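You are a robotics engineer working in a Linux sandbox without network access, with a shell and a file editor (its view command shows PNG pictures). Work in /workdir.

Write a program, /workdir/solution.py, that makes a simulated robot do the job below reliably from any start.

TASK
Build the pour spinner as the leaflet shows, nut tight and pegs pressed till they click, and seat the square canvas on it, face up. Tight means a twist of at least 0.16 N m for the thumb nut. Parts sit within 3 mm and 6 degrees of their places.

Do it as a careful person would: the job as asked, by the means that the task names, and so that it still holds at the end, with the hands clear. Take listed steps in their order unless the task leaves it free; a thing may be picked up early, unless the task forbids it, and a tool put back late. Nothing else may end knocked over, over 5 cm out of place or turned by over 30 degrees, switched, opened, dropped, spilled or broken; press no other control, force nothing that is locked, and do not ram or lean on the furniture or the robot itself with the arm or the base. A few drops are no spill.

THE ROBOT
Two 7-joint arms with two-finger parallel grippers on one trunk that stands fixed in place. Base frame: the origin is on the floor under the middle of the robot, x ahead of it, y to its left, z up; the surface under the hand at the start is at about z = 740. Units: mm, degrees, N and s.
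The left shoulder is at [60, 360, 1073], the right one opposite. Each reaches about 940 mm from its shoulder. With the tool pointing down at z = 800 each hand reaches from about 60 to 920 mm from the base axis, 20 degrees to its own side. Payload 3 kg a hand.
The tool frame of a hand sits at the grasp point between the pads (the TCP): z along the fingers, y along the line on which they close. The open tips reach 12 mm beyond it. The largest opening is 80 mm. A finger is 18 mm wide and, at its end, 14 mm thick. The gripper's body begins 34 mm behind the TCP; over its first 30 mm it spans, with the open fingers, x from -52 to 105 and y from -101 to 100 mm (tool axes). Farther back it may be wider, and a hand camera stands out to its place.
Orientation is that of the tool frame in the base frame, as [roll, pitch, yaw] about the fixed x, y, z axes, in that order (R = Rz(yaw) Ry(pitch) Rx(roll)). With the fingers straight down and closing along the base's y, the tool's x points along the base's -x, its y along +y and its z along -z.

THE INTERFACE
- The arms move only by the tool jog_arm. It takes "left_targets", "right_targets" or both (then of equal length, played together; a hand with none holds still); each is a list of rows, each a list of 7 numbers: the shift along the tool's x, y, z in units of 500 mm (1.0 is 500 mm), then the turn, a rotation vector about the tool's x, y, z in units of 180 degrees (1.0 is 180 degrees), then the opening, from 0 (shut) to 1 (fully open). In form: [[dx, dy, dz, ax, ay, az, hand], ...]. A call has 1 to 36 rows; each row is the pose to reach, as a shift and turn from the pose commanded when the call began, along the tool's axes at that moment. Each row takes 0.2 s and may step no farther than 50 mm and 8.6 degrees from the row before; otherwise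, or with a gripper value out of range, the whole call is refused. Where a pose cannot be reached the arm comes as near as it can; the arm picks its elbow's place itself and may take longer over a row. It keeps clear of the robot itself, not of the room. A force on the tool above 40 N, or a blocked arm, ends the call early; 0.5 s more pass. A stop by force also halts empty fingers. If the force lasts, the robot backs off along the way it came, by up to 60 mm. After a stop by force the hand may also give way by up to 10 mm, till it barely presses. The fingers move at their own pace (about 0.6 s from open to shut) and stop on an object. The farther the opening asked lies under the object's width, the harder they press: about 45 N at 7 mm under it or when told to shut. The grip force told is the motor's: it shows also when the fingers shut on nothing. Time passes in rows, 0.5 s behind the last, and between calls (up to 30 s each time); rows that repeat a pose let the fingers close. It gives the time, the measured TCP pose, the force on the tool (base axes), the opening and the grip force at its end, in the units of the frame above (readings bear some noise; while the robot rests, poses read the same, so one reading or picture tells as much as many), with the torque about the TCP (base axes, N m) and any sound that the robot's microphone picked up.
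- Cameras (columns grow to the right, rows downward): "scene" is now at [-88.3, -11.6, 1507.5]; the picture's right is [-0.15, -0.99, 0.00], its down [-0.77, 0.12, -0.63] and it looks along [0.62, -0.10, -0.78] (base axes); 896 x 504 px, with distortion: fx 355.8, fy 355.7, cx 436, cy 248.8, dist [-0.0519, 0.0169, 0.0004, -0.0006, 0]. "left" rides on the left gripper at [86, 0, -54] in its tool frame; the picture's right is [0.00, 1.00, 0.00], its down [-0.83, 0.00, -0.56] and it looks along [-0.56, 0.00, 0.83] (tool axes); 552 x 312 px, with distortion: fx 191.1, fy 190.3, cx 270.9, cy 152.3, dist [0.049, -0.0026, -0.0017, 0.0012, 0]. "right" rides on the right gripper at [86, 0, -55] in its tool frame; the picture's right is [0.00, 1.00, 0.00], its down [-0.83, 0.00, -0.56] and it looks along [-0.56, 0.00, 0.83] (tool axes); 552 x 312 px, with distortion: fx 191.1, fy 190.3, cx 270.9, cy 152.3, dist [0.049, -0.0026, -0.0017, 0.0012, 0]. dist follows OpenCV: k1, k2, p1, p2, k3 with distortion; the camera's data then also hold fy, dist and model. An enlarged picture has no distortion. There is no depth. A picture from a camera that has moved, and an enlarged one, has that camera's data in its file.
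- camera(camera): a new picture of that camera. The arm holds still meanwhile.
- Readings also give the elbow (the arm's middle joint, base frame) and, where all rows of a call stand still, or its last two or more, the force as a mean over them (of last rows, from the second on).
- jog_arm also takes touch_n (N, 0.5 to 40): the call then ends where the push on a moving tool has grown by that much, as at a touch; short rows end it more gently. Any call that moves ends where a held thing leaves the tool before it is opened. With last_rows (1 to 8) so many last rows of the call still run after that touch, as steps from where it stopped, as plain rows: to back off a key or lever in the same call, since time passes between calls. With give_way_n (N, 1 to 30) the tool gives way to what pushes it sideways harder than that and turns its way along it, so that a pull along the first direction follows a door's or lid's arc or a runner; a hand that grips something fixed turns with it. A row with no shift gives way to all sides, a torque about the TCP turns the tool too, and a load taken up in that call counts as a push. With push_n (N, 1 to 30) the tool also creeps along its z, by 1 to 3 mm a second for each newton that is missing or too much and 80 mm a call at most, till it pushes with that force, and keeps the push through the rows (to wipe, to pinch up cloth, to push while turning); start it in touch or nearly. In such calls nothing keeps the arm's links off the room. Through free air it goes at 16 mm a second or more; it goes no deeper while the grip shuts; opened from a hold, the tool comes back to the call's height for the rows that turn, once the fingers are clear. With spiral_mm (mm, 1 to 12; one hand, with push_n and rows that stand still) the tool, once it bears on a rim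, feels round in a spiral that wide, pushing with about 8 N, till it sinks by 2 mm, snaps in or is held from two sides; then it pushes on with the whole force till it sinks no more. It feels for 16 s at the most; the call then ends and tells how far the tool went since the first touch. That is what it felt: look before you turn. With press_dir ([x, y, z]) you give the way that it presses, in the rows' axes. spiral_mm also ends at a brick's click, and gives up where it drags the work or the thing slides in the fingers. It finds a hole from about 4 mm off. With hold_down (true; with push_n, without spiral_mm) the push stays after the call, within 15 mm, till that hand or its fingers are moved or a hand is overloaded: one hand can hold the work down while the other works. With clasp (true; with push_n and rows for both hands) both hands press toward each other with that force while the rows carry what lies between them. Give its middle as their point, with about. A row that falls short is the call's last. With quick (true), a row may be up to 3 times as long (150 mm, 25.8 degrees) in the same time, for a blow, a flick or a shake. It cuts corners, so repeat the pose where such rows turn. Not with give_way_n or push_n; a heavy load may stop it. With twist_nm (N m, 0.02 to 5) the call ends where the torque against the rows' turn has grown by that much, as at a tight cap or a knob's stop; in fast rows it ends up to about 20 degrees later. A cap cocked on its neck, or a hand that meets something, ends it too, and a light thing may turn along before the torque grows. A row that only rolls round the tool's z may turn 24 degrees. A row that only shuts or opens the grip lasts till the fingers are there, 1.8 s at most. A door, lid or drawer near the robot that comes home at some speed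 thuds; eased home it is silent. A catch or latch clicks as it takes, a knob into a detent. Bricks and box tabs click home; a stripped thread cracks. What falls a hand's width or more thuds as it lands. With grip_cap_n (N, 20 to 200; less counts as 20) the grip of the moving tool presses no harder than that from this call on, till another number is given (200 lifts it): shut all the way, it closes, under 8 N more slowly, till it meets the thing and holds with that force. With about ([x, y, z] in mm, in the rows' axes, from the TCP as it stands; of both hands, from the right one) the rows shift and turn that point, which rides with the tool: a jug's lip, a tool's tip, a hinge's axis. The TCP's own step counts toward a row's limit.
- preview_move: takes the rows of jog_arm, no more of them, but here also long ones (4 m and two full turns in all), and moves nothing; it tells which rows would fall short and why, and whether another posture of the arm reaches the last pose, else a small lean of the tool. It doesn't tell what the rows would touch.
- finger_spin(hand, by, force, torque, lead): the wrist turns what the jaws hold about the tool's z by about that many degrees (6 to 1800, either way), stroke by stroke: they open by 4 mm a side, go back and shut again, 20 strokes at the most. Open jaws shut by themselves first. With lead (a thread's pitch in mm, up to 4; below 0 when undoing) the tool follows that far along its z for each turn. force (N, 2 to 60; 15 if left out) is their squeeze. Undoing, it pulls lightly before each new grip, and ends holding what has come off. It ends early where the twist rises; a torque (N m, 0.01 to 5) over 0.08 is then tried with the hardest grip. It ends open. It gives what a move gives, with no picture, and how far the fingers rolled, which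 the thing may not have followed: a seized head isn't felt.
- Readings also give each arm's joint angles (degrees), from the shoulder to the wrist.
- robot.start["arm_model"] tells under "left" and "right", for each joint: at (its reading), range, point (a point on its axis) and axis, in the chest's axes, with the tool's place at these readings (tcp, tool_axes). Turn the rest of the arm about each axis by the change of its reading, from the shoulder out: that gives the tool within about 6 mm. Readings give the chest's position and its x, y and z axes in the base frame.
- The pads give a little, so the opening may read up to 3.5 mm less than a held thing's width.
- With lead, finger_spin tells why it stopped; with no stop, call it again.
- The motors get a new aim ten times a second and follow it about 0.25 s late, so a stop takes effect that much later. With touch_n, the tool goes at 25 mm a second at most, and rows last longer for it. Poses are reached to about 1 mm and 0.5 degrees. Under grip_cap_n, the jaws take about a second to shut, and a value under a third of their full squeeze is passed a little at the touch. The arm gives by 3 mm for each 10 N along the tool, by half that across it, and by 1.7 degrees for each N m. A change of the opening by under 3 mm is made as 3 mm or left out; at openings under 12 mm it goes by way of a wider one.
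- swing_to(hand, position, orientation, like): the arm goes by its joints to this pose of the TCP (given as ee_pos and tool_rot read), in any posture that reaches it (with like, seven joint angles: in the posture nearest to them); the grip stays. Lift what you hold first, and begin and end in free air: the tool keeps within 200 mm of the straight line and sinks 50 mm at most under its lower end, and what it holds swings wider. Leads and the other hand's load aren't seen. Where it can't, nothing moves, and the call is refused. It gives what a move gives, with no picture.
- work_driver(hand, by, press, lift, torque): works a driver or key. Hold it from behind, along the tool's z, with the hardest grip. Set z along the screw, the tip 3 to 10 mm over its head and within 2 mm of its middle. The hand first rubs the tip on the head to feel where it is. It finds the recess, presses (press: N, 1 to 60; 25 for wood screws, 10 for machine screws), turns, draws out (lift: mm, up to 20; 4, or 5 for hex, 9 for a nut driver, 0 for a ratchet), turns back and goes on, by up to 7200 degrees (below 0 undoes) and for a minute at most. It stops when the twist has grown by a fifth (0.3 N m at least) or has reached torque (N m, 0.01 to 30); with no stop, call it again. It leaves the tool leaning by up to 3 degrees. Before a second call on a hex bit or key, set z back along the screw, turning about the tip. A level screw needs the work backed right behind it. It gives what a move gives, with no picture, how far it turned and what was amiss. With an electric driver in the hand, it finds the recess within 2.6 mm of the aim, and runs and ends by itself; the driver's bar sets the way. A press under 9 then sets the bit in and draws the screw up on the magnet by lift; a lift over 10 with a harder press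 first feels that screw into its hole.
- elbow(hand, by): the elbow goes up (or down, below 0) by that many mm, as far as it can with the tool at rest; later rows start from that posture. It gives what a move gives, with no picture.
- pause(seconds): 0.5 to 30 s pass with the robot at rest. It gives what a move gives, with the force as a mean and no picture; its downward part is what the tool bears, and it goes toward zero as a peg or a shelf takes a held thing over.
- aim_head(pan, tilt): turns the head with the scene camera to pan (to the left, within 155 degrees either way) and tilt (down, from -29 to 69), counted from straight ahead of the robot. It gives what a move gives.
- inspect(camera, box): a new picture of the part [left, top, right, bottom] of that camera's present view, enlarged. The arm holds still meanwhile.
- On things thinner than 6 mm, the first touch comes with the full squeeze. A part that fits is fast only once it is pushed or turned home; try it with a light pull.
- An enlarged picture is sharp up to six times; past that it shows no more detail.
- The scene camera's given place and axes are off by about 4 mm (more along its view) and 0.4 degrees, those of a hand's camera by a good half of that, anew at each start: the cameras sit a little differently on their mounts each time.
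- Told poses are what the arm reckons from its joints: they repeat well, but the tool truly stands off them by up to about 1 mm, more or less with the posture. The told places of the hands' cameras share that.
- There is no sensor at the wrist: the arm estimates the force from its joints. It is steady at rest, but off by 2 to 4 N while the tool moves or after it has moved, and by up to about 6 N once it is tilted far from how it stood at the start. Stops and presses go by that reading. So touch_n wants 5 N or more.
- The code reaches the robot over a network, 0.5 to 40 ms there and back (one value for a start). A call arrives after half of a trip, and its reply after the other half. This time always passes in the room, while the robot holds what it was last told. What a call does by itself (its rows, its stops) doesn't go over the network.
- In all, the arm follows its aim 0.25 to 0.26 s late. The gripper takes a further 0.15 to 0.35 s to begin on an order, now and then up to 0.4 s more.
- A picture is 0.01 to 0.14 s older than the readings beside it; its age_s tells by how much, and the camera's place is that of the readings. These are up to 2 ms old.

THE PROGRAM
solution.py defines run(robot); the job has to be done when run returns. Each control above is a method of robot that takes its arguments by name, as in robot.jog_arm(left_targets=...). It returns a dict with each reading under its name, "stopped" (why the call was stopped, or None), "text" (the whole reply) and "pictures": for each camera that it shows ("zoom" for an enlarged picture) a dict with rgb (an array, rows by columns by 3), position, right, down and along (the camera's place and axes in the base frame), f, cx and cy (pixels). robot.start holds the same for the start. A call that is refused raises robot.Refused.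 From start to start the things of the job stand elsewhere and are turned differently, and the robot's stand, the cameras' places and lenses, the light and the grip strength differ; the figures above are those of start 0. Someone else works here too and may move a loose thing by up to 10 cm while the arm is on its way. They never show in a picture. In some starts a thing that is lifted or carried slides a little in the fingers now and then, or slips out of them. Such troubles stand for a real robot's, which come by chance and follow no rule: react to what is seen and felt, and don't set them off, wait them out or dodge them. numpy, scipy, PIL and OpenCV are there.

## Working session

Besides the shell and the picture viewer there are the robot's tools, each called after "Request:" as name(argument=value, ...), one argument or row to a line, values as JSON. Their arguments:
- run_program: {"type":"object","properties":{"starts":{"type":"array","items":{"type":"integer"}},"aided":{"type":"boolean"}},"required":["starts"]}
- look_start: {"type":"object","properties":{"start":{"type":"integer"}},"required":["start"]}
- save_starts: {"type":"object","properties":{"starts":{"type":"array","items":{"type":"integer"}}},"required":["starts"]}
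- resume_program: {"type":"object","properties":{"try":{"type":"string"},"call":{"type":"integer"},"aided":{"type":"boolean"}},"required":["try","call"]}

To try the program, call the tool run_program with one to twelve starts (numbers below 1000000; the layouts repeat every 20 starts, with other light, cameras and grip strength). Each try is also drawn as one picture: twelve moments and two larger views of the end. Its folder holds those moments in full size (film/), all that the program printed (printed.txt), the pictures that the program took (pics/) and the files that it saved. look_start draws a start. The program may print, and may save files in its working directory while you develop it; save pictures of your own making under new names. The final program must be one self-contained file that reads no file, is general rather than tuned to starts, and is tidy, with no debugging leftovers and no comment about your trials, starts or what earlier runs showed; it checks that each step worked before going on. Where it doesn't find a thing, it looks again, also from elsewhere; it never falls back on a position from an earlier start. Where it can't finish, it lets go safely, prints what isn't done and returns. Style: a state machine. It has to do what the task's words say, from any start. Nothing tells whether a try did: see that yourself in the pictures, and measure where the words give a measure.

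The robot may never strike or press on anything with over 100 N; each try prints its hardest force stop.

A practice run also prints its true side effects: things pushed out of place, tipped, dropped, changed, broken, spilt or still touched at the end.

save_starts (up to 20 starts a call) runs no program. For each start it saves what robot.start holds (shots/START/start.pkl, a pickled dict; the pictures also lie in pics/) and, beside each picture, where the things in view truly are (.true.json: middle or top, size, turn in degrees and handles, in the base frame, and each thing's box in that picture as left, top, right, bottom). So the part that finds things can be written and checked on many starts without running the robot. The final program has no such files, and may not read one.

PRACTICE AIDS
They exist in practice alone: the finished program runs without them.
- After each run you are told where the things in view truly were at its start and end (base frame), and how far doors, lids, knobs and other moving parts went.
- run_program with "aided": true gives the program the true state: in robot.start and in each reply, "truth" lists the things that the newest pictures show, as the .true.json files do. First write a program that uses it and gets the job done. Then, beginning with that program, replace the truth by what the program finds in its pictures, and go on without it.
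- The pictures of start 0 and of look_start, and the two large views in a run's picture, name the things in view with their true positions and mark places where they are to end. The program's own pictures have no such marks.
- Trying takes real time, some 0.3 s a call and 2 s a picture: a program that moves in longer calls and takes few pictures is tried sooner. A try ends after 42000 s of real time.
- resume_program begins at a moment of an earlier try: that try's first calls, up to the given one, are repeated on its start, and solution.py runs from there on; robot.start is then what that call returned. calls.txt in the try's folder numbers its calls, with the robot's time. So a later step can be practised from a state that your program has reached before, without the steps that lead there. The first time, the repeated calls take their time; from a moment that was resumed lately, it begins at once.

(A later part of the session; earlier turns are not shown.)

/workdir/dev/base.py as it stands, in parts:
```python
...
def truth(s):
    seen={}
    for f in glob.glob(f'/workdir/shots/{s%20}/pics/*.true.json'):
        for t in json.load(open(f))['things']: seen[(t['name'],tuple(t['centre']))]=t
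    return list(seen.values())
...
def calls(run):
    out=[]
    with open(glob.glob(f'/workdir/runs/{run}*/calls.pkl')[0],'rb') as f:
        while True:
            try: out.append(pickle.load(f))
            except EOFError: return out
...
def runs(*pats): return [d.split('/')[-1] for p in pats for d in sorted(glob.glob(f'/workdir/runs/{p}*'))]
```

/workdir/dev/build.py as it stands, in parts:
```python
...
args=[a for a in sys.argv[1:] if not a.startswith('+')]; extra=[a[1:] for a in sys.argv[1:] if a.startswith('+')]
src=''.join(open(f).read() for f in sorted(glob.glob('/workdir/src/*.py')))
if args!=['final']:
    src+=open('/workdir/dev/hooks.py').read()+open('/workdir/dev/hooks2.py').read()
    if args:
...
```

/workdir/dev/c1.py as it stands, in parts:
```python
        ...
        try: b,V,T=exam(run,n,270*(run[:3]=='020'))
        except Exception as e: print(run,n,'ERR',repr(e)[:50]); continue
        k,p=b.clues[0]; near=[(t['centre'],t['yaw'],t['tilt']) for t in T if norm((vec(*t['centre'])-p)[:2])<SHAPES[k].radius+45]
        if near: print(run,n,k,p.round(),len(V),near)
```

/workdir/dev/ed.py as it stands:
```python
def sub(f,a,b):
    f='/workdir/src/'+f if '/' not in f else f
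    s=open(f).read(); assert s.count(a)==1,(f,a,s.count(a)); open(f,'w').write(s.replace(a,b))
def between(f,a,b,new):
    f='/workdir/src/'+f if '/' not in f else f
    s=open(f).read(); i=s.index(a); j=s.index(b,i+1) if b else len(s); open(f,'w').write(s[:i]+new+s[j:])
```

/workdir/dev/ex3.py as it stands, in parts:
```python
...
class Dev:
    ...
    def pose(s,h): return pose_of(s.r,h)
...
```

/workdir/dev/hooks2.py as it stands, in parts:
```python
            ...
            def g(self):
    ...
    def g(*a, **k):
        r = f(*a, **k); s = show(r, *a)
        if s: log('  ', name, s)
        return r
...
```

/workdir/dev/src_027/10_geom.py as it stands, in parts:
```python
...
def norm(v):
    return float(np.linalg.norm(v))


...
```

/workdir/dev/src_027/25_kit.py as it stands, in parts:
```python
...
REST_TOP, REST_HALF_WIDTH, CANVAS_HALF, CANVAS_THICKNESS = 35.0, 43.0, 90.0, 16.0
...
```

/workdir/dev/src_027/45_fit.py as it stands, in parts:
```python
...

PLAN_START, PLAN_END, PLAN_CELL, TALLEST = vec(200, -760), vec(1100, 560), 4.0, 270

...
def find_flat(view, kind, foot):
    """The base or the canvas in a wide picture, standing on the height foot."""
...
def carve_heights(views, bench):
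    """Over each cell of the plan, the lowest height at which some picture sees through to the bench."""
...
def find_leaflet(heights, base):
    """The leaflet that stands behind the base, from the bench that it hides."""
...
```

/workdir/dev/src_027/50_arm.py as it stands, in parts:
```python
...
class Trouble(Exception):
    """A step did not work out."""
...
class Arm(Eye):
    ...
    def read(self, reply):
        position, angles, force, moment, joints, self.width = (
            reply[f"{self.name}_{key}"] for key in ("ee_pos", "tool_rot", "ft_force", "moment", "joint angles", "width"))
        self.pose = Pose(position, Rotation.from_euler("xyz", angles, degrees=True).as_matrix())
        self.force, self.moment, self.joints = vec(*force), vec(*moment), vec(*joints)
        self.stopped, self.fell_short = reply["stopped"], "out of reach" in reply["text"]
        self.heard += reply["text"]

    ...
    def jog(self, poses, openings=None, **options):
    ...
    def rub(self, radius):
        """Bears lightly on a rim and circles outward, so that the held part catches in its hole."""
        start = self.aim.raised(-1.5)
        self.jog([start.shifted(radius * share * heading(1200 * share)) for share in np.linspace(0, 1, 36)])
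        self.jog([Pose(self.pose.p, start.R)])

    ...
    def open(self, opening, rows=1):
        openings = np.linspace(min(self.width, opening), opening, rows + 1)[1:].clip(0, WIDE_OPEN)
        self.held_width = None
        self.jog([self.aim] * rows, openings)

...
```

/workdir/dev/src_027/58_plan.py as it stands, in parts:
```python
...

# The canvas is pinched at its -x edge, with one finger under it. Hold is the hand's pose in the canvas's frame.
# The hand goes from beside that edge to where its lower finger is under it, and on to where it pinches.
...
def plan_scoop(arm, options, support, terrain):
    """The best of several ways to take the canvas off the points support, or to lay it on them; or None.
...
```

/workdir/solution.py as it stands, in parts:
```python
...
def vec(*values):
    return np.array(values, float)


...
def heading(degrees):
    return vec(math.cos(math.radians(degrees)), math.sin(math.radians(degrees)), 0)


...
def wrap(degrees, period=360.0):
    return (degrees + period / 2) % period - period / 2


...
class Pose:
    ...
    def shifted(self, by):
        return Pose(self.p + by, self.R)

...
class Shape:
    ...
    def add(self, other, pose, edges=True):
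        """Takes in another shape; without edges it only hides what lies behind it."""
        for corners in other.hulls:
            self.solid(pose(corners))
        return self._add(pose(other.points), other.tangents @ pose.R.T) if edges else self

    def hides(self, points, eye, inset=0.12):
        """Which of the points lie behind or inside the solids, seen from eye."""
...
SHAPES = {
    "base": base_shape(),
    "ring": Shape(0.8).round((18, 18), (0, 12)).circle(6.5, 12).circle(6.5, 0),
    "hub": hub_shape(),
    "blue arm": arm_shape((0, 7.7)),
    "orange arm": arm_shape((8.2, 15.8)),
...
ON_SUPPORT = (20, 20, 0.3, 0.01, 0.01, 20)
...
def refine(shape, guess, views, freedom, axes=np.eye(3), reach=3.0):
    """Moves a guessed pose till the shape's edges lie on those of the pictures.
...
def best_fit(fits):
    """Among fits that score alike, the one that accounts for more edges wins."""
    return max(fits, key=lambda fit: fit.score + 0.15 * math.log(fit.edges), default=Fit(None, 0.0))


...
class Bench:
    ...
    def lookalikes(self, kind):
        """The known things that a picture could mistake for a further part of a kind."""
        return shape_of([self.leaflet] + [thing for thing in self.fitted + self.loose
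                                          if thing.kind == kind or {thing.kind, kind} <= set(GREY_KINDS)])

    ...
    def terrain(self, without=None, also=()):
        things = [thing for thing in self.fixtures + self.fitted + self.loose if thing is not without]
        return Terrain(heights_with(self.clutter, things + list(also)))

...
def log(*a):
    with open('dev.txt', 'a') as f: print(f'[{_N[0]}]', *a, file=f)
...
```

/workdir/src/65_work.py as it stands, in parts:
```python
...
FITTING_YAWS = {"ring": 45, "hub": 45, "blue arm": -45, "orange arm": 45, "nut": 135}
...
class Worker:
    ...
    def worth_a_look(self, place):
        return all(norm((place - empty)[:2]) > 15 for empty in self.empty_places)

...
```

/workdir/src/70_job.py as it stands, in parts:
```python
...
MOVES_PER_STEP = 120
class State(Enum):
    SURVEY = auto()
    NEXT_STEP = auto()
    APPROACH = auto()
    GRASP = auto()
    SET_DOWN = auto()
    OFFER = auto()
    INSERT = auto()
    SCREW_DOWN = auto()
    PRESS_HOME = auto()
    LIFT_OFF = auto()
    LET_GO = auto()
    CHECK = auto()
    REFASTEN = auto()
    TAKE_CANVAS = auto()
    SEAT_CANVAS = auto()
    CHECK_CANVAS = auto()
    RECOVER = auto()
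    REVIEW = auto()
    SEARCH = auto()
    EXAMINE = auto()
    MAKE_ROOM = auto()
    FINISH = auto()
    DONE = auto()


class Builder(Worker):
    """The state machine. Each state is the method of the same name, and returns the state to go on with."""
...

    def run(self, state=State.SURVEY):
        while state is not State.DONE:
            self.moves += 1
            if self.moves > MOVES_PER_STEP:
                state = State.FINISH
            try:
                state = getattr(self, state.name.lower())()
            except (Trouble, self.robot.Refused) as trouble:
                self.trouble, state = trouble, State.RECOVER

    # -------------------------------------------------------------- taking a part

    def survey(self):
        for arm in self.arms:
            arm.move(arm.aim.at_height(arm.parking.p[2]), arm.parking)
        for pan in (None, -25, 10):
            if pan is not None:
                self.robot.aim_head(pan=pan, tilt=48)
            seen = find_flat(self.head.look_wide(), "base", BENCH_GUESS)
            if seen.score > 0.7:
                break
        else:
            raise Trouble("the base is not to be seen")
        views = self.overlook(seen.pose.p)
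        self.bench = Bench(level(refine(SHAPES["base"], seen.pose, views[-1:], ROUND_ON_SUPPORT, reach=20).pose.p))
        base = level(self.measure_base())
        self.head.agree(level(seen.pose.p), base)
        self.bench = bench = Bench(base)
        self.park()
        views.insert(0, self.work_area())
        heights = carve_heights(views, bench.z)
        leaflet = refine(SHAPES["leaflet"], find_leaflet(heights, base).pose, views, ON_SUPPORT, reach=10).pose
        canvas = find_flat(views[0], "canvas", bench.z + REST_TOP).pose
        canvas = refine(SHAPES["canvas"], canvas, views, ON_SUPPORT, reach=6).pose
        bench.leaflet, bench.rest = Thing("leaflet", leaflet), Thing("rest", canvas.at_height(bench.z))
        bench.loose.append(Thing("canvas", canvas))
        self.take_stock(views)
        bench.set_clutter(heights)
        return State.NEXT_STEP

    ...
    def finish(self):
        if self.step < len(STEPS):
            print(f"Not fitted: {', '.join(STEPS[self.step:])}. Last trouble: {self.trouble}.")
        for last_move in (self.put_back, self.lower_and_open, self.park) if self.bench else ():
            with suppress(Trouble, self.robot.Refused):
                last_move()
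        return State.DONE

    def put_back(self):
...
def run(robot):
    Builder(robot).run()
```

```bash
cd /workdir && cat src/10_geom.py src/20_shape.py && sed -n 1,88p src/25_kit.py && cat src/30_kin.py
```

```text
# ------------------------------------------------------------------ geometry

UP = np.array([0.0, 0.0, 1.0])


def vec(*values):
    return np.array(values, float)


def unit(v):
    v = np.asarray(v, float)
    return v / np.maximum(np.linalg.norm(v, axis=-1, keepdims=True), 1e-12)


def norm(v):
    return float(np.linalg.norm(v))


def turn(rotvec):
    """Rotation matrix of a rotation vector in degrees."""
    return cv2.Rodrigues(np.radians(np.asarray(rotvec, float)))[0]


def turn_of(R):
    """Rotation vector, in degrees, of a rotation matrix."""
    return Rotation.from_matrix(R).as_rotvec(degrees=True)


def heading(degrees):
    return vec(math.cos(math.radians(degrees)), math.sin(math.radians(degrees)), 0)


def bearing(v):
    return math.degrees(math.atan2(v[1], v[0]))


def wrap(degrees, period=360.0):
    return (degrees + period / 2) % period - period / 2


def angle_between(a, b):
    return math.degrees(math.acos(float(np.clip(unit(a) @ unit(b), -1, 1))))


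def turn_onto(a, b):
    """The smallest rotation that takes direction a to direction b."""
    return turn(unit(np.cross(a, b)) * angle_between(a, b))


class Pose:
    """A rigid transform: position p and rotation matrix R."""

    def __init__(self, p=(0, 0, 0), R=None):
        self.p = np.array(p, float)
        self.R = np.eye(3) if R is None else R

    def __matmul__(self, other):
        return Pose(self.p + self.R @ other.p, self.R @ other.R)

    def __call__(self, points):
        return np.asarray(points, float) @ self.R.T + self.p

    def inv(self):
        return Pose(-self.R.T @ self.p, self.R.T)

    def shifted(self, by):
        return Pose(self.p + by, self.R)

    def raised(self, by):
        return self.shifted(UP * by)

    def backed(self, by):
        return self.shifted(-by * self.R[:, 2])

    def at_height(self, z):
        return self.raised(z - self.p[2])

    def turned(self, R, about=None):
        about = self.p if about is None else about
        return Pose(about + R @ (self.p - about), R @ self.R)

    def toward(self, other, share):
        return Pose(self.p + (other.p - self.p) * share, turn(turn_of(other.R @ self.R.T) * share) @ self.R)

    def gap(self, other):
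        """Distance in mm and angle in degrees to another pose."""
        cosine = (np.sum(self.R * other.R) - 1) / 2
        return norm(other.p - self.p), math.degrees(math.acos(min(1.0, max(-1.0, cosine))))

    @property
    def yaw(self):
        return bearing(self.R[:, 0])

    @property
    def tilt(self):
        return angle_between(self.R[:, 2], UP)


def level(p, yaw=0.0):
    return Pose(p, turn(UP * yaw))


def fingers_down(yaw):
    """Tool axes with the fingers down and the hand camera looking toward the bearing yaw."""
    return turn(UP * yaw) @ np.diag([-1.0, 1.0, -1.0])


def hand_yaw(pose):
    return bearing(-turn_onto(pose.R[:, 2], -UP) @ pose.R[:, 0])

# ------------------------------------------------------------------ shapes

class Shape:
    """A rigid thing as sampled edges, round walls and convex solids, in its own frame."""

    def __init__(self, spacing=1.5):
        self.spacing = spacing
        self.points = np.zeros((0, 3))
        self.tangents = np.zeros((0, 3))
        self.walls = []
        self.solids = []
        self.hulls = []

    def _add(self, points, tangents):
        self.points = np.vstack([self.points, points])
        self.tangents = np.vstack([self.tangents, tangents])
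        return self

    def _segment(self, a, b):
        count = max(2, int(norm(b - a) / self.spacing))
        share = ((np.arange(count) + 0.5) / count)[:, None]
        return a + (b - a) * share, np.tile(unit(b - a), (count, 1))

    def line(self, a, b):
        return self._add(*self._segment(vec(*a), vec(*b)))

    def circle(self, radius, z, x=0.0):
        count = max(24, int(2 * math.pi * radius / self.spacing))
        a = np.arange(count) * 2 * math.pi / count
        points = np.column_stack([x + radius * np.cos(a), radius * np.sin(a), np.full(count, float(z))])
        return self._add(points, np.column_stack([-np.sin(a), np.cos(a), 0 * a]))

    def solid(self, corners):
        corners = np.array(corners, float)
        self.hulls.append(corners)
        self.solids.append(np.unique(np.round(ConvexHull(corners).equations, 5), axis=0))
        return self

    def block(self, xs, ys, zs, taper=0.0, edges="top side foot"):
        def ring(z, inset):
            x0, x1, y0, y1 = min(xs) + inset, max(xs) - inset, min(ys) + inset, max(ys) - inset
            return [(x0, y0, z), (x1, y0, z), (x1, y1, z), (x0, y1, z)]
        foot, top = ring(zs[0], 0), ring(zs[1], taper)
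        for k in range(4):
            for kind, a, b in (("foot", foot[k - 1], foot[k]), ("top", top[k - 1], top[k]), ("side", foot[k], top[k])):
                if kind in edges:
                    self.line(a, b)
        return self.solid(foot + top)

    def round(self, radii, zs, x=0.0, edges="top side foot"):
        for kind, radius, z in zip(("foot", "top"), radii, zs):
            if kind in edges:
                self.circle(radius, z, x)
        if "side" in edges:
            self.walls.append((x, radii, zs))
        return self.solid([vec(x, 0, z) + radius * heading(a)
                           for radius, z in zip(radii, zs) for a in range(0, 360, 10)])

    def add(self, other, pose, edges=True):
        """Takes in another shape; without edges it only hides what lies behind it."""
        for corners in other.hulls:
            self.solid(pose(corners))
        return self._add(pose(other.points), other.tangents @ pose.R.T) if edges else self

    def hides(self, points, eye, inset=0.12):
        """Which of the points lie behind or inside the solids, seen from eye."""
        hidden = np.zeros(len(points), bool)
        for planes in self.solids:
            near = points @ planes[:, :3].T + planes[:, 3] + inset
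            rate = planes[:, :3] @ eye + planes[:, 3] + inset - near
            crossing = -near / np.where(np.abs(rate) < 1e-9, 1e-9, rate)
            enter = np.where(rate <= -1e-9, crossing, 0).max(1).clip(0)
            leave = np.where(rate > -1e-9, crossing, 1).min(1).clip(None, 1)
            hidden |= enter < leave
        return hidden

    def outline(self, eye):
        """Points and tangents of all the edges that show from eye."""
        points, tangents = [self.points], [self.tangents]
        for x, (r0, r1), (z0, z1) in self.walls:
            sight = eye - vec(x, 0, z0)
            cosine = (r0 + (r1 - r0) * sight[2] / (z1 - z0)) / max(norm(sight[:2]), 1e-6)
            if abs(cosine) < 0.95:
                for side in (-1, 1):
                    out = heading(bearing(sight) + side * math.degrees(math.acos(cosine)))
                    line = self._segment(vec(x, 0, z0) + r0 * out, vec(x, 0, z1) + r1 * out)
                    points.append(line[0])
                    tangents.append(line[1])
        points, tangents = np.vstack(points), np.vstack(tangents)
        shown = ~self.hides(points, eye)
        return points[shown], tangents[shown]

    @cached_property
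    def corners(self):
        return np.vstack(self.hulls)

    @cached_property
    def middle(self):
        return (self.points.min(0) + self.points.max(0)) / 2

    @cached_property
    def radius(self):
        return float(np.linalg.norm(self.corners - self.middle, axis=1).max())

    def contains(self, points, margin=0.0):
        return np.any([(points @ planes[:, :3].T + planes[:, 3]).max(1) < margin for planes in self.solids], axis=0)

    @cached_property
    def cloud(self):
        """Points that fill the shape, for keeping clear of it."""
        axes = [np.linspace(low + 0.2, high - 0.2, int((high - low) / 6) + 2)
                for low, high in zip(self.corners.min(0), self.corners.max(0))]
        grid = np.stack(np.meshgrid(*axes), -1).reshape(-1, 3)
        return np.vstack([grid[self.contains(grid)], self.points[::4]])


# ------------------------------------------------------------------ the kit (mm)

DISC_RIM, SPINDLE_FOOT, SPINDLE_SHOULDER, SPINDLE_TOP = 12.0, 24.0, 68.4, 81.0
THREAD_PITCH, THREAD_DEGREES = 1.25, 2100.0
STUD_REACH, STUD_HEIGHT, PEG_BODY = 88.5, 10.0, 20.0
REST_TOP, REST_HALF_WIDTH, CANVAS_HALF, CANVAS_THICKNESS = 35.0, 43.0, 90.0, 16.0
LEAFLET_HALF_WIDTH, LEAFLET_LEAN = 210.0, 30.0

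ARMS = ("blue arm", "orange arm")

# The height of each part's underside over the bench once it is fitted, and the width by which it is gripped.
SEATS = {"ring": 24.0, "hub": 36.0, "blue arm": 52.0, "orange arm": 52.0, "nut": 70.0, "peg": 68.0, "canvas": 88.0}
WIDTHS = {"ring": 36.0, "hub": 50.0, "blue arm": 24.0, "orange arm": 24.0, "nut": 29.5, "peg": 24.0, "canvas": 16.0}


def base_shape():
    shape = Shape(1.5).round((70, 70), (0, DISC_RIM))
    radii, heights = np.linspace(70, 6, 5), np.linspace(DISC_RIM, SPINDLE_FOOT, 5)
    for k in range(4):
        shape.round(radii[k:k + 2], heights[k:k + 2], edges="")
    shape.spacing = 0.6
    shape.round((6, 6), (SPINDLE_FOOT, SPINDLE_SHOULDER), edges="top side")
    shape.round((4, 4), (SPINDLE_SHOULDER, 79.2), edges="top side")
    return shape.round((4, 3), (79.2, SPINDLE_TOP), edges="top")


def hub_shape():
    shape = Shape(1).block((-25, 25), (-25, 25), (0, 15.8)).circle(6.7, 15.8).circle(6.7, 0)
    for x, y in ((1, 1), (1, -1), (-1, 1), (-1, -1)):
        xs, ys = (12.5 * x, 25 * x), (12.5 * y, 25 * y)
        shape.block(xs, ys, (15, 26), edges="top side").block(xs, ys, (26, 29), 2, "top side")
    return shape


def arm_shape(bridge):
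    shape = Shape(1.5).block((-12.4, 12.4), (-12, 12), bridge)
    for side in (-1, 1):
        shape.block((12.4 * side, 104 * side), (-12, 12), (0, 15.8))
    shape.spacing = 0.8
    for x in (-STUD_REACH, STUD_REACH):
        shape.round((4, 4), (15.8, 24.5), x, "top side").round((4, 2.5), (24.5, 26), x, "top")
    return shape.circle(6.6, bridge[0]).circle(6.6, bridge[1])


def peg_shape():
    shape = Shape(0.8).round((12, 12), (0, PEG_BODY)).circle(4.4, 0)
    shape.round((5, 5), (PEG_BODY, 24.2), edges="side foot")
    return shape.round((5, 2), (24.2, 29), edges="side top")


def rest_shape():
    shape = Shape(3)
    for side in (-1, 1):
        shape.block((-95, 95), (27 * side, REST_HALF_WIDTH * side), (0, REST_TOP))
    return shape.block((-13, 13), (-27, 27), (0, 16))


def leaflet_shape():
    """The leaning board, from the middle of its foot."""
    board = Shape(6).block((0, 6), (-LEAFLET_HALF_WIDTH, LEAFLET_HALF_WIDTH), (0, 300))
    return Shape().add(board, Pose(UP * 4, turn((0, LEAFLET_LEAN, 0))))


def pads_shape(opening):
    """The edges of the finger pads that the hand's own camera sees, in the tool frame."""
    shape = Shape(0.5)
    for side in (-1, 1):
        face, root, back = (side * (opening / 2 + depth) for depth in (1.0, 8.4, 9.5))
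        shape.line((8.75, back, -5), (8.75, back, 8)).line((8, root, -6), (-8, root, -6))
        shape.line((-8.75, face, -6), (-8.75, root, -6)).line((8.75, face, 9.2), (8.75, root, 9.2))
    return shape


SHAPES = {
    "base": base_shape(),
    "ring": Shape(0.8).round((18, 18), (0, 12)).circle(6.5, 12).circle(6.5, 0),
    "hub": hub_shape(),
    "blue arm": arm_shape((0, 7.7)),
    "orange arm": arm_shape((8.2, 15.8)),
    "nut": Shape(0.8).round((14.3, 14.3), (3.1, 14)).round((10.8, 10.8), (0, 3.1), edges="foot").circle(4.3, 0),
    "peg": peg_shape(),
    "canvas": Shape(3).block((-CANVAS_HALF, CANVAS_HALF), (-CANVAS_HALF, CANVAS_HALF), (0, CANVAS_THICKNESS)),
    "rest": rest_shape(),
    "leaflet": leaflet_shape(),
}


def finger_boxes(opening):
# ------------------------------------------------------------------ kinematics

STRETCHED_ELBOW, TURNED_WRIST = 32.0, 115.0


class Chain:
    """The joints of one arm, from the robot's arm model."""

    def __init__(self, model, chest):
        self.zero = vec(*model["at"])
        self.low, self.high = np.array(model["range"], float).T
        self.points = chest(model["point"])
        self.axes = unit(model["axis"]) @ chest.R.T
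        self.tool = chest @ Pose(model["tcp"], turn(turn_of(np.array(model["tool_axes"]).T)))
        self.shoulder = self.points[0]

    def forward(self, q):
        """The tool's pose, and a point and the axis of each joint."""
        R, p = np.eye(3), np.zeros(3)
        points, axes = np.empty((7, 3)), np.empty((7, 3))
        for k, (point, axis) in enumerate(zip(self.points, self.axes)):
            points[k], axes[k] = R @ point + p, R @ axis
            R = R @ turn(axis * (q[k] - self.zero[k]))
            p = points[k] - R @ point
        return Pose(p, R) @ self.tool, points, axes

    def slack(self, q):
        """Degrees left to the nearest joint end, to a stretched elbow or to a wrist that turns over."""
        return float(min((q - self.low).min(), (self.high - q).min(), q[3] - STRETCHED_ELBOW, TURNED_WRIST - abs(q[4])))

    def easy_yaw(self, point):
        """The yaw of the hand, over a point, that leaves its last joint in the middle of its range."""
        return bearing(point - self.shoulder) + np.sign(self.axes[6, 2]) * (self.low[6] + self.high[6]) / 2

    def attitude(self, pose):
        """The hand's yaw, counted as its last joint can take it, and its lean as a rotation vector."""
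        lean, easy = turn_onto(-UP, pose.R[:, 2]), self.easy_yaw(pose.p)
        return easy + wrap(hand_yaw(pose) - easy), turn_of(lean)

    def sweep(self, start, goal, step=30.0, swing=7.5):
        """Poses along a straight move that turns the way in which the wrist can."""
        (yaw, lean), (last_yaw, last_lean) = self.attitude(start), self.attitude(goal)
        count = max(1, norm(goal.p - start.p) / step, math.hypot(last_yaw - yaw, norm(last_lean - lean)) / swing)
        return [Pose(start.p + (goal.p - start.p) * share,
                     turn(lean + (last_lean - lean) * share) @ fingers_down(yaw + (last_yaw - yaw) * share))
                for share in np.linspace(0, 1, math.ceil(count) + 1)]

    def solve(self, pose, q, rounds=30):
        """The posture near q that reaches the pose, or None."""
        q = np.array(q, float)
        for _ in range(rounds):
            tool, points, axes = self.forward(q)
            spin = cv2.Rodrigues(pose.R @ tool.R.T)[0].ravel()
            error = np.concatenate([(pose.p - tool.p) / 300, spin])
            if norm(error) < 1e-3:
                return q
            J = np.vstack([np.cross(axes, tool.p - points).T / 300, axes.T])
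            step = np.degrees(J.T @ np.linalg.solve(J @ J.T + 1e-3 * np.eye(6), error))
            q = np.clip(q + step * min(1, 20 / np.abs(step).max()), self.low, self.high)
        return None

    def follow(self, q, *goals):
        """The postures along moves from goal to goal, or None where one falls short."""
        postures = [q]
        for start, goal in zip((self.forward(q)[0],) + goals, goals):
            for pose in self.sweep(start, goal, 80, 18)[1:]:
                postures.append(self.solve(pose, postures[-1], 12))
                if postures[-1] is None:
                    return None
        return postures[1:]
```

```bash
cd /workdir && cat dev/hooks2.py | cut -c1-220; grep -h "find_flat canvas\|survey canvas\|survey leaflet" runs/028*/dev.txt | sed -E 's/ +/ /g' | cut -c1-60 | awk '{print $3,$4,$5}' | sort | uniq -c | awk '{printf "%s %s %s x%s; ", $2,$3,$4,$1}'
```

```text
def _wrap_states():
    for st in State:
        if st is State.DONE: continue
        def make(name, f):
            def g(self):
                import copy
                r = self.robot; objs = [self, self.head, self.fitter, self.helper]
                for o in objs: o.robot = None
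                try: pickle.dump((name, self), open(f'ck_{_N[0]:03d}_{name}.pkl', 'wb')) if False else _save(name, self)
                finally:
                    for o in objs: o.robot = r
                t = time.process_time()
                log('==', name, self.part.kind if self.part else '', fmt(self.part.pose) if self.part and name in ('approach', 'grasp') else '')
                try: return f(self)
                except (Trouble, r.Refused) as e:
                    log('TROUBLE', e); _LOG.append(e)
                    if len(_LOG) < _SHOW: print(f'[{_N[0]}] {name} {self.part.kind if self.part else ""}: {str(e)[:70]}')
                    if len(_LOG) > _ABORT: self.moves = 999
                    raise
                finally:
                    if time.process_time() - t > 8: log('cpu', round(time.process_time() - t, 1))
            return g
        setattr(Builder, st.name.lower(), make(st.name.lower(), getattr(Builder, st.name.lower())))
def _flat(o, memo):
    if isinstance(o, Shape): return ('@shape', next(k for k, v in SHAPES.items() if v is o))
    if isinstance(o, tuple) and hasattr(o, '_fields'): return ('@nt', type(o).__name__, [_flat(x, memo) for x in o])
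    if isinstance(o, Exception): return str(o)
    if isinstance(o, (list, tuple)): return ('@seq', isinstance(o, tuple), [_flat(x, memo) for x in o])
    if isinstance(o, (Builder, Eye, Bench, Thing, Pose, Chain)):
        if id(o) in memo: return ('@ref', id(o))
        memo[id(o)] = o
        return ('@obj', type(o).__name__, id(o), {k: ({**v, 'rgb': np.zeros(np.shape(v['rgb']), np.uint8)} if k == 'lens' else _flat(v, memo)) for k, v in vars(o).items()})
    return o
def _unflat(o, memo):
    if not (isinstance(o, tuple) and o and isinstance(o[0], str) and o[0][:1] == '@'): return o
    if o[0] == '@shape': return SHAPES[o[1]]
    if o[0] == '@nt': 
        v = [_unflat(x, memo) for x in o[2]]
        if o[1] == 'Plan' and len(v) == 5: v.insert(3, 0)
        return globals()[o[1]](*v)
    if o[0] == '@seq': return (tuple if o[1] else list)(_unflat(x, memo) for x in o[2])
    if o[0] == '@ref': return memo[o[1]]
    x = memo[o[2]] = object.__new__(globals()[o[1]])
    for k, v in o[3].items(): x.__dict__[k] = _unflat(v, memo)
    return x
def _save(name, b):
    import zlib
    with open('ck.pkl', 'ab') as f: pickle.dump((_N[0], name, zlib.compress(pickle.dumps(_flat(b, {})), 1)), f)
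def _wrap_fn(owner, name, show):
    f = getattr(owner, name) if owner else globals()[name]
    def g(*a, **k):
        r = f(*a, **k); s = show(r, *a)
        if s: log('  ', name, s)
        return r
    setattr(owner, name, g) if owner else globals().__setitem__(name, g)
def _show_refine(r, shape, guess, *a):
    import sys
    fr = sys._getframe(2).f_code.co_name
    if fr in ('find_parts', '<genexpr>', 'refine_any') or sys._getframe(3).f_code.co_name == '<genexpr>': return None
    return f'{fr} {next((k for k, v in SHAPES.items() if v is shape), "")} s={r.score:.2f} at {r.pose.p.round(1)} d={(r.pose.p - guess.p).round(2)} r={turn_of(r.pose.R @ guess.R.T).round(1)}'
_RESUME, _SHOW, _ABORT = None, 7, 20
def _install():
    _wrap_states()
    _wrap_fn(None, 'refine', _show_refine)
    _wrap_fn(None, 'refine_any', lambda r, shape, *a: f'{__import__("sys")._getframe(2).f_code.co_name} {next((k for k, v in SHAPES.items() if v is shape), "")} s={r.score:.2f} {fmt(r.pose)}')
    _wrap_fn(Bulk, 'clumps', lambda r, *a: str([p.round().tolist() for p in r[:6]]))
    _wrap_fn(Planner, 'stroke', lambda r, *a: 'None' if r is None else f'{r.arm.name} cost {r.cost:.1f} tuck {r.tuck} {fmt(r.start)} to {r.end.p.round()}')
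    _wrap_fn(None, 'find_parts', lambda r, v, kind, *a: kind + ' ' + ' | '.join(f'{f.score:.2f} {f.pose(SHAPES[kind].middle).round()} t{f.pose.tilt:.0f}' for f in r))
    _wrap_fn(Builder, 'choose', lambda r, b, part: 'None' if r is None else f'{r.arm.name} cost {r.cost:.1f} {r.grasp.p.round()} tuck {r.tuck} yaw {hand_yaw(r.grasp):.0f} lean {angle_between(r.grasp.R[:, 2], -UP):.0f} ' 
    _wrap_fn(Builder, 'measure_grip', lambda r, b, *a: f'{r} {fmt(b.grip)}')
    _wrap_fn(Builder, 'lower_to', lambda r, b, *a: f'{b.height_held():.1f} off {((b.arm.pose @ b.grip).p - b.seat.p)[:2] @ b.arm.pose.R[:2, :2]}')
    _wrap_fn(Arm, 'home_in', lambda r, arm, pose, point, tol: f'miss {(arm.pose(point) - pose(point)) @ pose.R}')
    _wrap_fn(None, 'plan_scoop', lambda r, *a: 'None' if r is None else f'slant {r.slant} cost {r.cost:.1f} yaw {r.canvas.yaw:.0f} along {r.hold.p[1]} ' + ' '.join(f'{p.p.round()} dip {90 - angle_between(p.R[:, 2], -UP):
def run(robot):
    _install()
    proxy = Proxy(robot)
    if _RESUME is None:
        b, state = Builder(proxy), State.SURVEY
    else:
        import zlib, base64
        n, name, blob = _RESUME; _N[0] = n
        b, state = _unflat(pickle.loads(zlib.decompress(base64.b64decode(blob))), {}), State[name.upper()]
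        for k, v in dict(fastened=False, failed_grasps=[], clues=[], empty_places=[]).items(): b.__dict__.setdefault(k, v)
        if 'fixtures' in vars(b.bench):
            b.bench.rest = vars(b.bench).pop('fixtures')[1]; b.bench.leaflet = Thing('leaflet', level(b.bench.base.pose.p + (150, 0, 0)))
            for t in b.bench.fixtures + b.bench.loose + b.bench.fitted: t.stray = False
        for o in (b, b.head, b.fitter, b.helper): o.robot = proxy
    state = globals().get('_before', lambda b, s: s)(b, state)
    b.run(state)
    print('steps done', b.step, 'cpu', round(time.process_time()))
find_flat canvas s=0.60 x1; find_flat canvas s=0.66 x1; find_flat canvas s=0.72 x1; find_flat canvas s=0.83 x1; find_flat canvas s=0.85 x1; find_flat canvas s=0.86 x3; find_flat canvas s=0.89 x1; find_flat canvas s=0.90 x1; find_flat canvas s=0.92 x1; find_flat canvas s=0.98 x1; survey canvas s=0.70 x1; survey canvas s=0.73 x1; survey canvas s=0.77 x2; survey canvas s=0.79 x1; survey canvas s=0.80 x1; survey canvas s=0.81 x1; survey canvas s=0.83 x1; survey canvas s=0.85 x1; survey canvas s=0.86 x2; survey canvas s=0.88 x1; survey leaflet s=0.67 x1; survey leaflet s=0.83 x1; survey leaflet s=0.85 x1; survey leaflet s=0.88 x1; survey leaflet s=0.92 x1; survey leaflet s=0.93 x1; survey leaflet s=0.94 x1; survey leaflet s=0.95 x1; survey leaflet s=0.96 x1; survey leaflet s=0.97 x2; survey leaflet s=1.00 x1; 
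```

```bash
cd /workdir && sed -n 1,60p dev/hooks.py | cut -c1-200; cat > dev/e4.py <<'EOF'
exec(open('/workdir/dev/base.py').read())
from multiprocessing import Pool
class Replay:
    class Refused(Exception): pass
    def __init__(s,C): s.C=C; s.n=0; s.start=C[0][2]
    def __getattr__(s,name):
        def f(**k):
            s.n+=1
            while s.C[s.n][0]!=name: s.n+=1
            return s.C[s.n][2]
        return f
class Got(Exception): pass
def survey_views(run):
    b=Builder(Replay(calls(run))); g=globals(); old=g['carve_heights']
    def grab(views,z): raise Got(views)
    g['carve_heights']=grab
    try: b.survey()
    except Got as e: return b,e.args[0]
    finally: g['carve_heights']=old
def one(run):
    b,V=survey_views(run); s=int(run.split('start')[1]); T=np.array(next(t['centre'] for t in truth(s) if t['name']=='square canvas'))
    out=run[-3:]
    for v in V:
        f=find_flat(v,'canvas',b.bench.z+REST_TOP); out+=f' | {f.score:.2f} {norm((f.pose.p-T)[:2]):.0f}'
    L=find_leaflet(carve_heights(V,b.bench.z),b.bench.base.pose)
    return out+f' | leaflet {L.score:.2f}'
if __name__=='__main__':
  with Pool(2) as p:
    for o in p.map(one,runs('027','028')): print(o)
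EOF
python3 dev/e4.py
```

```text
# ---- dev hooks
import pickle, time, traceback
np.set_printoptions(precision=2, suppress=True, linewidth=170)
_LOG = []
def log(*a):
    with open('dev.txt', 'a') as f: print(f'[{_N[0]}]', *a, file=f)
_N = [0]
def fmt(P): return 'None' if P is None else f'{P.p.round(2)} rv{turn_of(P.R).round(1)}'
class Proxy:
    def __init__(s, robot):
        s._r = robot; s.start = robot.start; s.Refused = robot.Refused
        s._f = open('calls.pkl', 'wb'); pickle.dump(('start', {}, dict(robot.start)), s._f)
    def __getattr__(s, name):
        def call(**kw):
            _N[0] += 1
            try: r = getattr(s._r, name)(**kw)
            except s.Refused as e:
                pickle.dump((name, kw, str(e)), s._f); log('REFUSED', name, e); raise
            pickle.dump((name, kw, dict(r)), s._f); s._f.flush()
            extra = [l for l in r['text'].split('\n') if not l.startswith(('left_', 'right_', 'chest', 'head pan', 't: '))]
            side = 'left' if 'left_targets' in kw or kw.get('hand') == 'left' else 'right'
            with open('trace.txt', 'a') as f:
                print(_N[0], r.get('t'), name, side[0], {k: (len(v) if 'targets' in k else v) for k, v in kw.items()}, *(r.get(side + '_' + k, '') for k in ('ee_pos', 'tool_rot', 'ft_force', 'width', 
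            return r
        return call
125 | 0.81 5 | 0.61 711 | 0.66 709 | 0.91 2 | 0.88 1 | leaflet 0.96
126 | 0.90 2 | 0.54 233 | 0.65 730 | 0.96 3 | 0.95 3 | leaflet 0.98
127 | 0.80 1 | 0.62 724 | 0.69 436 | 0.90 2 | 0.90 2 | leaflet 0.98
128 | 0.86 2 | 0.61 701 | 0.74 457 | 0.94 2 | 0.90 3 | leaflet 0.99
129 | 0.81 2 | 0.65 484 | 0.73 486 | 0.88 0 | 0.89 1 | leaflet 0.97
140 | 0.82 6 | 0.54 458 | 0.64 706 | 0.91 2 | 0.94 3 | leaflet 0.94
141 | 0.85 3 | 0.62 416 | 0.73 430 | 0.85 0 | 0.93 1 | leaflet 0.97
142 | 0.88 1 | 0.62 699 | 0.63 697 | 0.96 1 | 0.95 1 | leaflet 0.97
143 | 0.81 2 | 0.63 728 | 0.65 728 | 0.94 1 | 0.90 1 | leaflet 0.98
144 | 0.80 5 | 0.62 417 | 0.72 420 | 0.83 6 | 0.89 6 | leaflet 0.97
145 | 0.82 7 | 0.61 383 | 0.66 705 | 0.91 2 | 0.88 2 | leaflet 0.97
146 | 0.91 3 | 0.61 420 | 0.71 450 | 0.97 2 | 0.94 3 | leaflet 0.98
147 | 0.84 1 | 0.57 721 | 0.68 434 | 0.84 1 | 0.90 1 | leaflet 0.98
148 | 0.88 2 | 0.61 702 | 0.74 449 | 0.93 1 | 0.91 1 | leaflet 0.99
149 | 0.79 3 | 0.65 463 | 0.72 485 | 0.91 1 | 0.91 1 | leaflet 0.98
160 | 0.86 2 | 0.63 458 | 0.69 476 | 0.87 3 | 0.94 3 | leaflet 0.95
161 | 0.82 0 | 0.56 734 | 0.66 732 | 0.85 1 | 0.94 2 | leaflet 0.96
162 | 0.88 2 | 0.64 378 | 0.66 692 | 0.96 2 | 0.95 2 | leaflet 0.98
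163 | 0.81 2 | 0.62 733 | 0.65 728 | 0.95 2 | 0.94 2 | leaflet 0.99
164 | 0.84 2 | 0.57 662 | 0.73 423 | 0.83 2 | 0.89 2 | leaflet 0.96
165 | 0.82 1 | 0.62 395 | 0.65 707 | 0.91 3 | 0.86 5 | leaflet 0.97
166 | 0.88 2 | 0.60 722 | 0.69 443 | 0.98 2 | 0.94 1 | leaflet 0.99
167 | 0.79 5 | 0.63 725 | 0.71 443 | 0.90 3 | 0.92 2 | leaflet 0.98
168 | 0.89 2 | 0.57 701 | 0.73 454 | 0.90 4 | 0.90 4 | leaflet 0.99
```

```bash
cd /workdir && python3 - <<'EOF'
exec(open('dev/ed.py').read())
sub('70_job.py','''        canvas = find_flat(views[0], "canvas", bench.z + REST_TOP).pose
        canvas = refine(SHAPES["canvas"], canvas, views, ON_SUPPORT, reach=6).pose
''','''        seen = best_fit(find_flat(view, "canvas", bench.z + REST_TOP) for view in views)
        if seen.score < 0.77:
            raise Trouble("the canvas is not to be seen")
        canvas = refine(SHAPES["canvas"], seen.pose, views, ON_SUPPORT, reach=6).pose
''')
between('70_job.py','    def run(self, state=State.SURVEY):','    # -------------------------------------------------------------- taking a part','''    def run(self, state):
        """Whatever goes wrong in a state leads to the recovery. A step that takes too many moves ends the job."""
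        while state is not State.FINISH and self.moves < MOVES_PER_STEP:
            self.moves += 1
            try:
                state = getattr(self, state.name.lower())()
            except Exception as trouble:
                self.trouble, state = trouble, State.RECOVER
        self.finish()

''')
sub('70_job.py','    DONE = auto()\n','')
sub('70_job.py','''                last_move()
        return State.DONE
''','''                last_move()
''')
sub('70_job.py','Builder(robot).run()','Builder(robot).run(State.SURVEY)')
sub('50_arm.py','''        self.jog([start.shifted(radius * share * heading(1200 * share)) for share in np.linspace(0, 1, 36)])
''','''        spiral = [start.shifted(radius * share * heading(1200 * share)) for share in np.linspace(0, 1, 36)]
        self.jog(spiral, touch_n=22)
''')
sub('/workdir/dev/hooks2.py','        if st is State.DONE: continue\n','')
sub('/workdir/dev/hooks2.py','''except (Trouble, r.Refused) as e:
''','''except Exception as e:
                    if not isinstance(e, (Trouble, r.Refused)): print('BUG', repr(e)); log('BUG', traceback.format_exc())
''')
EOF
cat > dev/lint.py <<'EOF'
import ast,re,sys,collections,builtins
s=open('/workdir/solution.py').read(); t=ast.parse(s)
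used=collections.Counter()
for n in ast.walk(t):
    if isinstance(n,ast.Name) and isinstance(n.ctx,ast.Load): used[n.id]+=1
    if isinstance(n,ast.Attribute) and isinstance(n.ctx,ast.Load): used[n.attr]+=1
states={x.lower() for x in re.findall(r'(\w+) = auto\(\)',s)}; defined=set(dir(builtins))
for n in ast.walk(t):
    names=[]
    if isinstance(n,(ast.FunctionDef,ast.ClassDef)): names=[n.name]
    elif isinstance(n,ast.Name) and isinstance(n.ctx,ast.Store): names=[n.id]
    elif isinstance(n,ast.Attribute) and isinstance(n.ctx,ast.Store): names=[n.attr]
    elif isinstance(n,ast.alias): names=[n.asname or n.name]
    elif isinstance(n,ast.arg): defined.add(n.arg)
    defined.update(names)
    for x in names:
        if not used[x] and x not in states and not x.startswith('_'): print('unused',x,getattr(n,'lineno',''))
for n in ast.walk(t):
    if isinstance(n,ast.Name) and n.id not in defined: print('undefined',n.id,n.lineno)
    if isinstance(n,ast.FunctionDef):
        loads={m.id for m in ast.walk(n) if isinstance(m,ast.Name) and isinstance(m.ctx,ast.Load)}
        for m in ast.walk(n):
            x=m.id if isinstance(m,ast.Name) and isinstance(m.ctx,ast.Store) else m.arg if isinstance(m,ast.arg) else None
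            if x and x not in loads and x not in('_','self'): print('local unused',n.name,x)
        if n.end_lineno-n.lineno>32: print('long function',n.name,n.end_lineno-n.lineno)
L=s.split('\n')
for i,l in enumerate(L):
    if len(l)>120: print('long',i+1,len(l),l.strip()[:200])
    if l!=l.rstrip(): print('trailing',i+1)
    if l.startswith(('# ---','def ','class ','@')) and i>2:
        k=0
        while not L[i-1-k]: k+=1
        if k!=2 and not L[i-1-k].startswith(('# ---','@')): print('blank lines',k,'before',i+1,l[:90])
print(len(L),'lines')
EOF
python3 dev/build.py final && python3 dev/lint.py
```

```text
blank lines 1 before 16 # ------------------------------------------------------------------ geometry
blank lines 1 before 126 # ------------------------------------------------------------------ shapes
blank lines 1 before 356 # ------------------------------------------------------------------ kinematics
blank lines 1 before 427 # ------------------------------------------------------------------ pictures
blank lines 3 before 797 class Bulk:
blank lines 1 before 868 # ------------------------------------------------------------------ the robot
long 931 121 reply[f"{self.name}_{key}"] for key in ("ee_pos", "tool_rot", "ft_force", "moment", "joint angles", "width"))
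blank lines 1 before 1469 # ------------------------------------------------------------------ moving about and meas
long 1570 123 return next((wrap(thing.pose.yaw - FITTING_YAWS[kind], period) for kind, period in (("blue arm", 180), ("hub", 90))
long 1669 121 return place[0] < farthest and self.worth_a_look(place) and not lookalikes.hides(place[None], view.pose.p)[0]
long 2135 123 self.plan = way = plan_scoop(arm, options, (canvas if canvas.stray else bench.rest).corners, bench.terrain(canvas))
2329 lines
```

```bash
cd /workdir && python3 - <<'EOF'
exec(open('dev/ed.py').read())
sub('/workdir/dev/build.py',"src=''.join(open(f).read() for f in sorted(glob.glob('/workdir/src/*.py')))","src='\\n\\n\\n'.join(open(f).read().strip('\\n') for f in sorted(glob.glob('/workdir/src/*.py')))+'\\n'")
sub('50_arm.py','''        position, angles, force, moment, joints, self.width = (
            reply[f"{self.name}_{key}"] for key in ("ee_pos", "tool_rot", "ft_force", "moment", "joint angles", "width"))
''','''        position, angles, force, joints, self.width = (
            reply[f"{self.name}_{key}"] for key in ("ee_pos", "tool_rot", "ft_force", "joint angles", "width"))
''')
sub('50_arm.py','self.force, self.moment, self.joints = vec(*force), vec(*moment), vec(*joints)','self.force, self.joints = vec(*force), vec(*joints)')
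sub('65_work.py','''        return next((wrap(thing.pose.yaw - FITTING_YAWS[kind], period) for kind, period in (("blue arm", 180), ("hub", 90))
''','''        return next((wrap(thing.pose.yaw - FITTING_YAWS[kind], period)
                     for kind, period in (("blue arm", 180), ("hub", 90))
''')
sub('65_work.py','''            return place[0] < farthest and self.worth_a_look(place) and not lookalikes.hides(place[None], view.pose.p)[0]
''','''            return (place[0] < farthest and self.worth_a_look(place)
                    and not lookalikes.hides(place[None], view.pose.p)[0])
''')
sub('70_job.py','''        self.plan = way = plan_scoop(arm, options, (canvas if canvas.stray else bench.rest).corners, bench.terrain(canvas))
''','''        support = canvas if canvas.stray else bench.rest
        self.plan = way = plan_scoop(arm, options, support.corners, bench.terrain(canvas))
''')
sub('46_bulk.py','class Bulk:','# ------------------------------------------------------------------ finding a part that lies askew\n\nclass Bulk:')
sub('45_fit.py','PLAN_START, PLAN_END, PLAN_CELL, TALLEST =','# ------------------------------------------------------------------ finding large things in a plan of the bench\n\nPLAN_START, PLAN_END, PLAN_CELL, TALLEST =')
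sub('58_plan.py','# The canvas is pinched at its -x edge','# ------------------------------------------------------------------ getting hold of the canvas\n\n# The canvas is pinched at its -x edge')
EOF
grep -n "moment" src/* | head; python3 dev/build.py final && python3 dev/lint.py; grep -n '#' solution.py | grep -v -- '-----' | cut -c1-150; grep -n "open(\|print(\|truth\|time\." solution.py | cut -c1-140
```

```text
2343 lines
254:# The height of each part's underside over the bench once it is fitted, and the width by which it is gripped.
574:# How far a fit may stray from its guess: mm along and degrees about three axes.
1072:# Where the spinner's parts are looked for, from the base. Another kit lies farther to the left.
1075:# What it costs a plan to have no more than so many mm of room round the hand.
1236:# Ways to take a part and to push it. Release is where to set it down again, or None if it can be fitted as held.
1237:# Tuck is the last bit of the way in, which goes along the fingers, so that they get under what overhangs.
1432:# The canvas is pinched at its -x edge, with one finger under it. Hold is the hand's pose in the canvas's frame.
1433:# The hand goes from beside that edge to where its lower finger is under it, and on to where it pinches.
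1434:# Slant is the share of that way in which it moves along its fingers, like a shovel, rather than along the canvas.
1485:# The hand's yaw for fitting each part, which lays the cross out as the leaflet shows it.
750:def match_footprint(inner, outer, grid, depth, yaws):
775:    match = match_footprint(inner, outer, grid, depth, yaws)
798:    return match_footprint(hidden, bare, grid, lambda x, y: np.where(x < 50, np.maximum(-x, abs(y) - 210), 99),
1030:    def open(self, opening, rows=1):
1501:    Only one arm works at a time. Part is the thing being worked on, grip its pose in the
1986:        arm.open(round(arm.width) + 2 * JAW_PLAY, rows=3)
2086:        self.arm.open(WIDTHS[self.part.kind] + JAW_PLAY)
2182:        arm.open(WIDE_OPEN, rows=10)
2207:        arm.open(WIDE_OPEN if at_canvas else round(arm.width) + 4 + JAW_PLAY * bool(arm.held_width))
2326:            print(f"Not fitted: {', '.join(STEPS[self.step:])}. Last trouble: {self.trouble}.")
2335:    def lower_and_open(self):
```

```bash
cd /workdir && cp -r src dev/src_029 && cp solution.py dev/solution_029.py && tail -5 solution.py
```

```text
            self.free_hand()


def run(robot):
    Builder(robot).run(State.SURVEY)
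```

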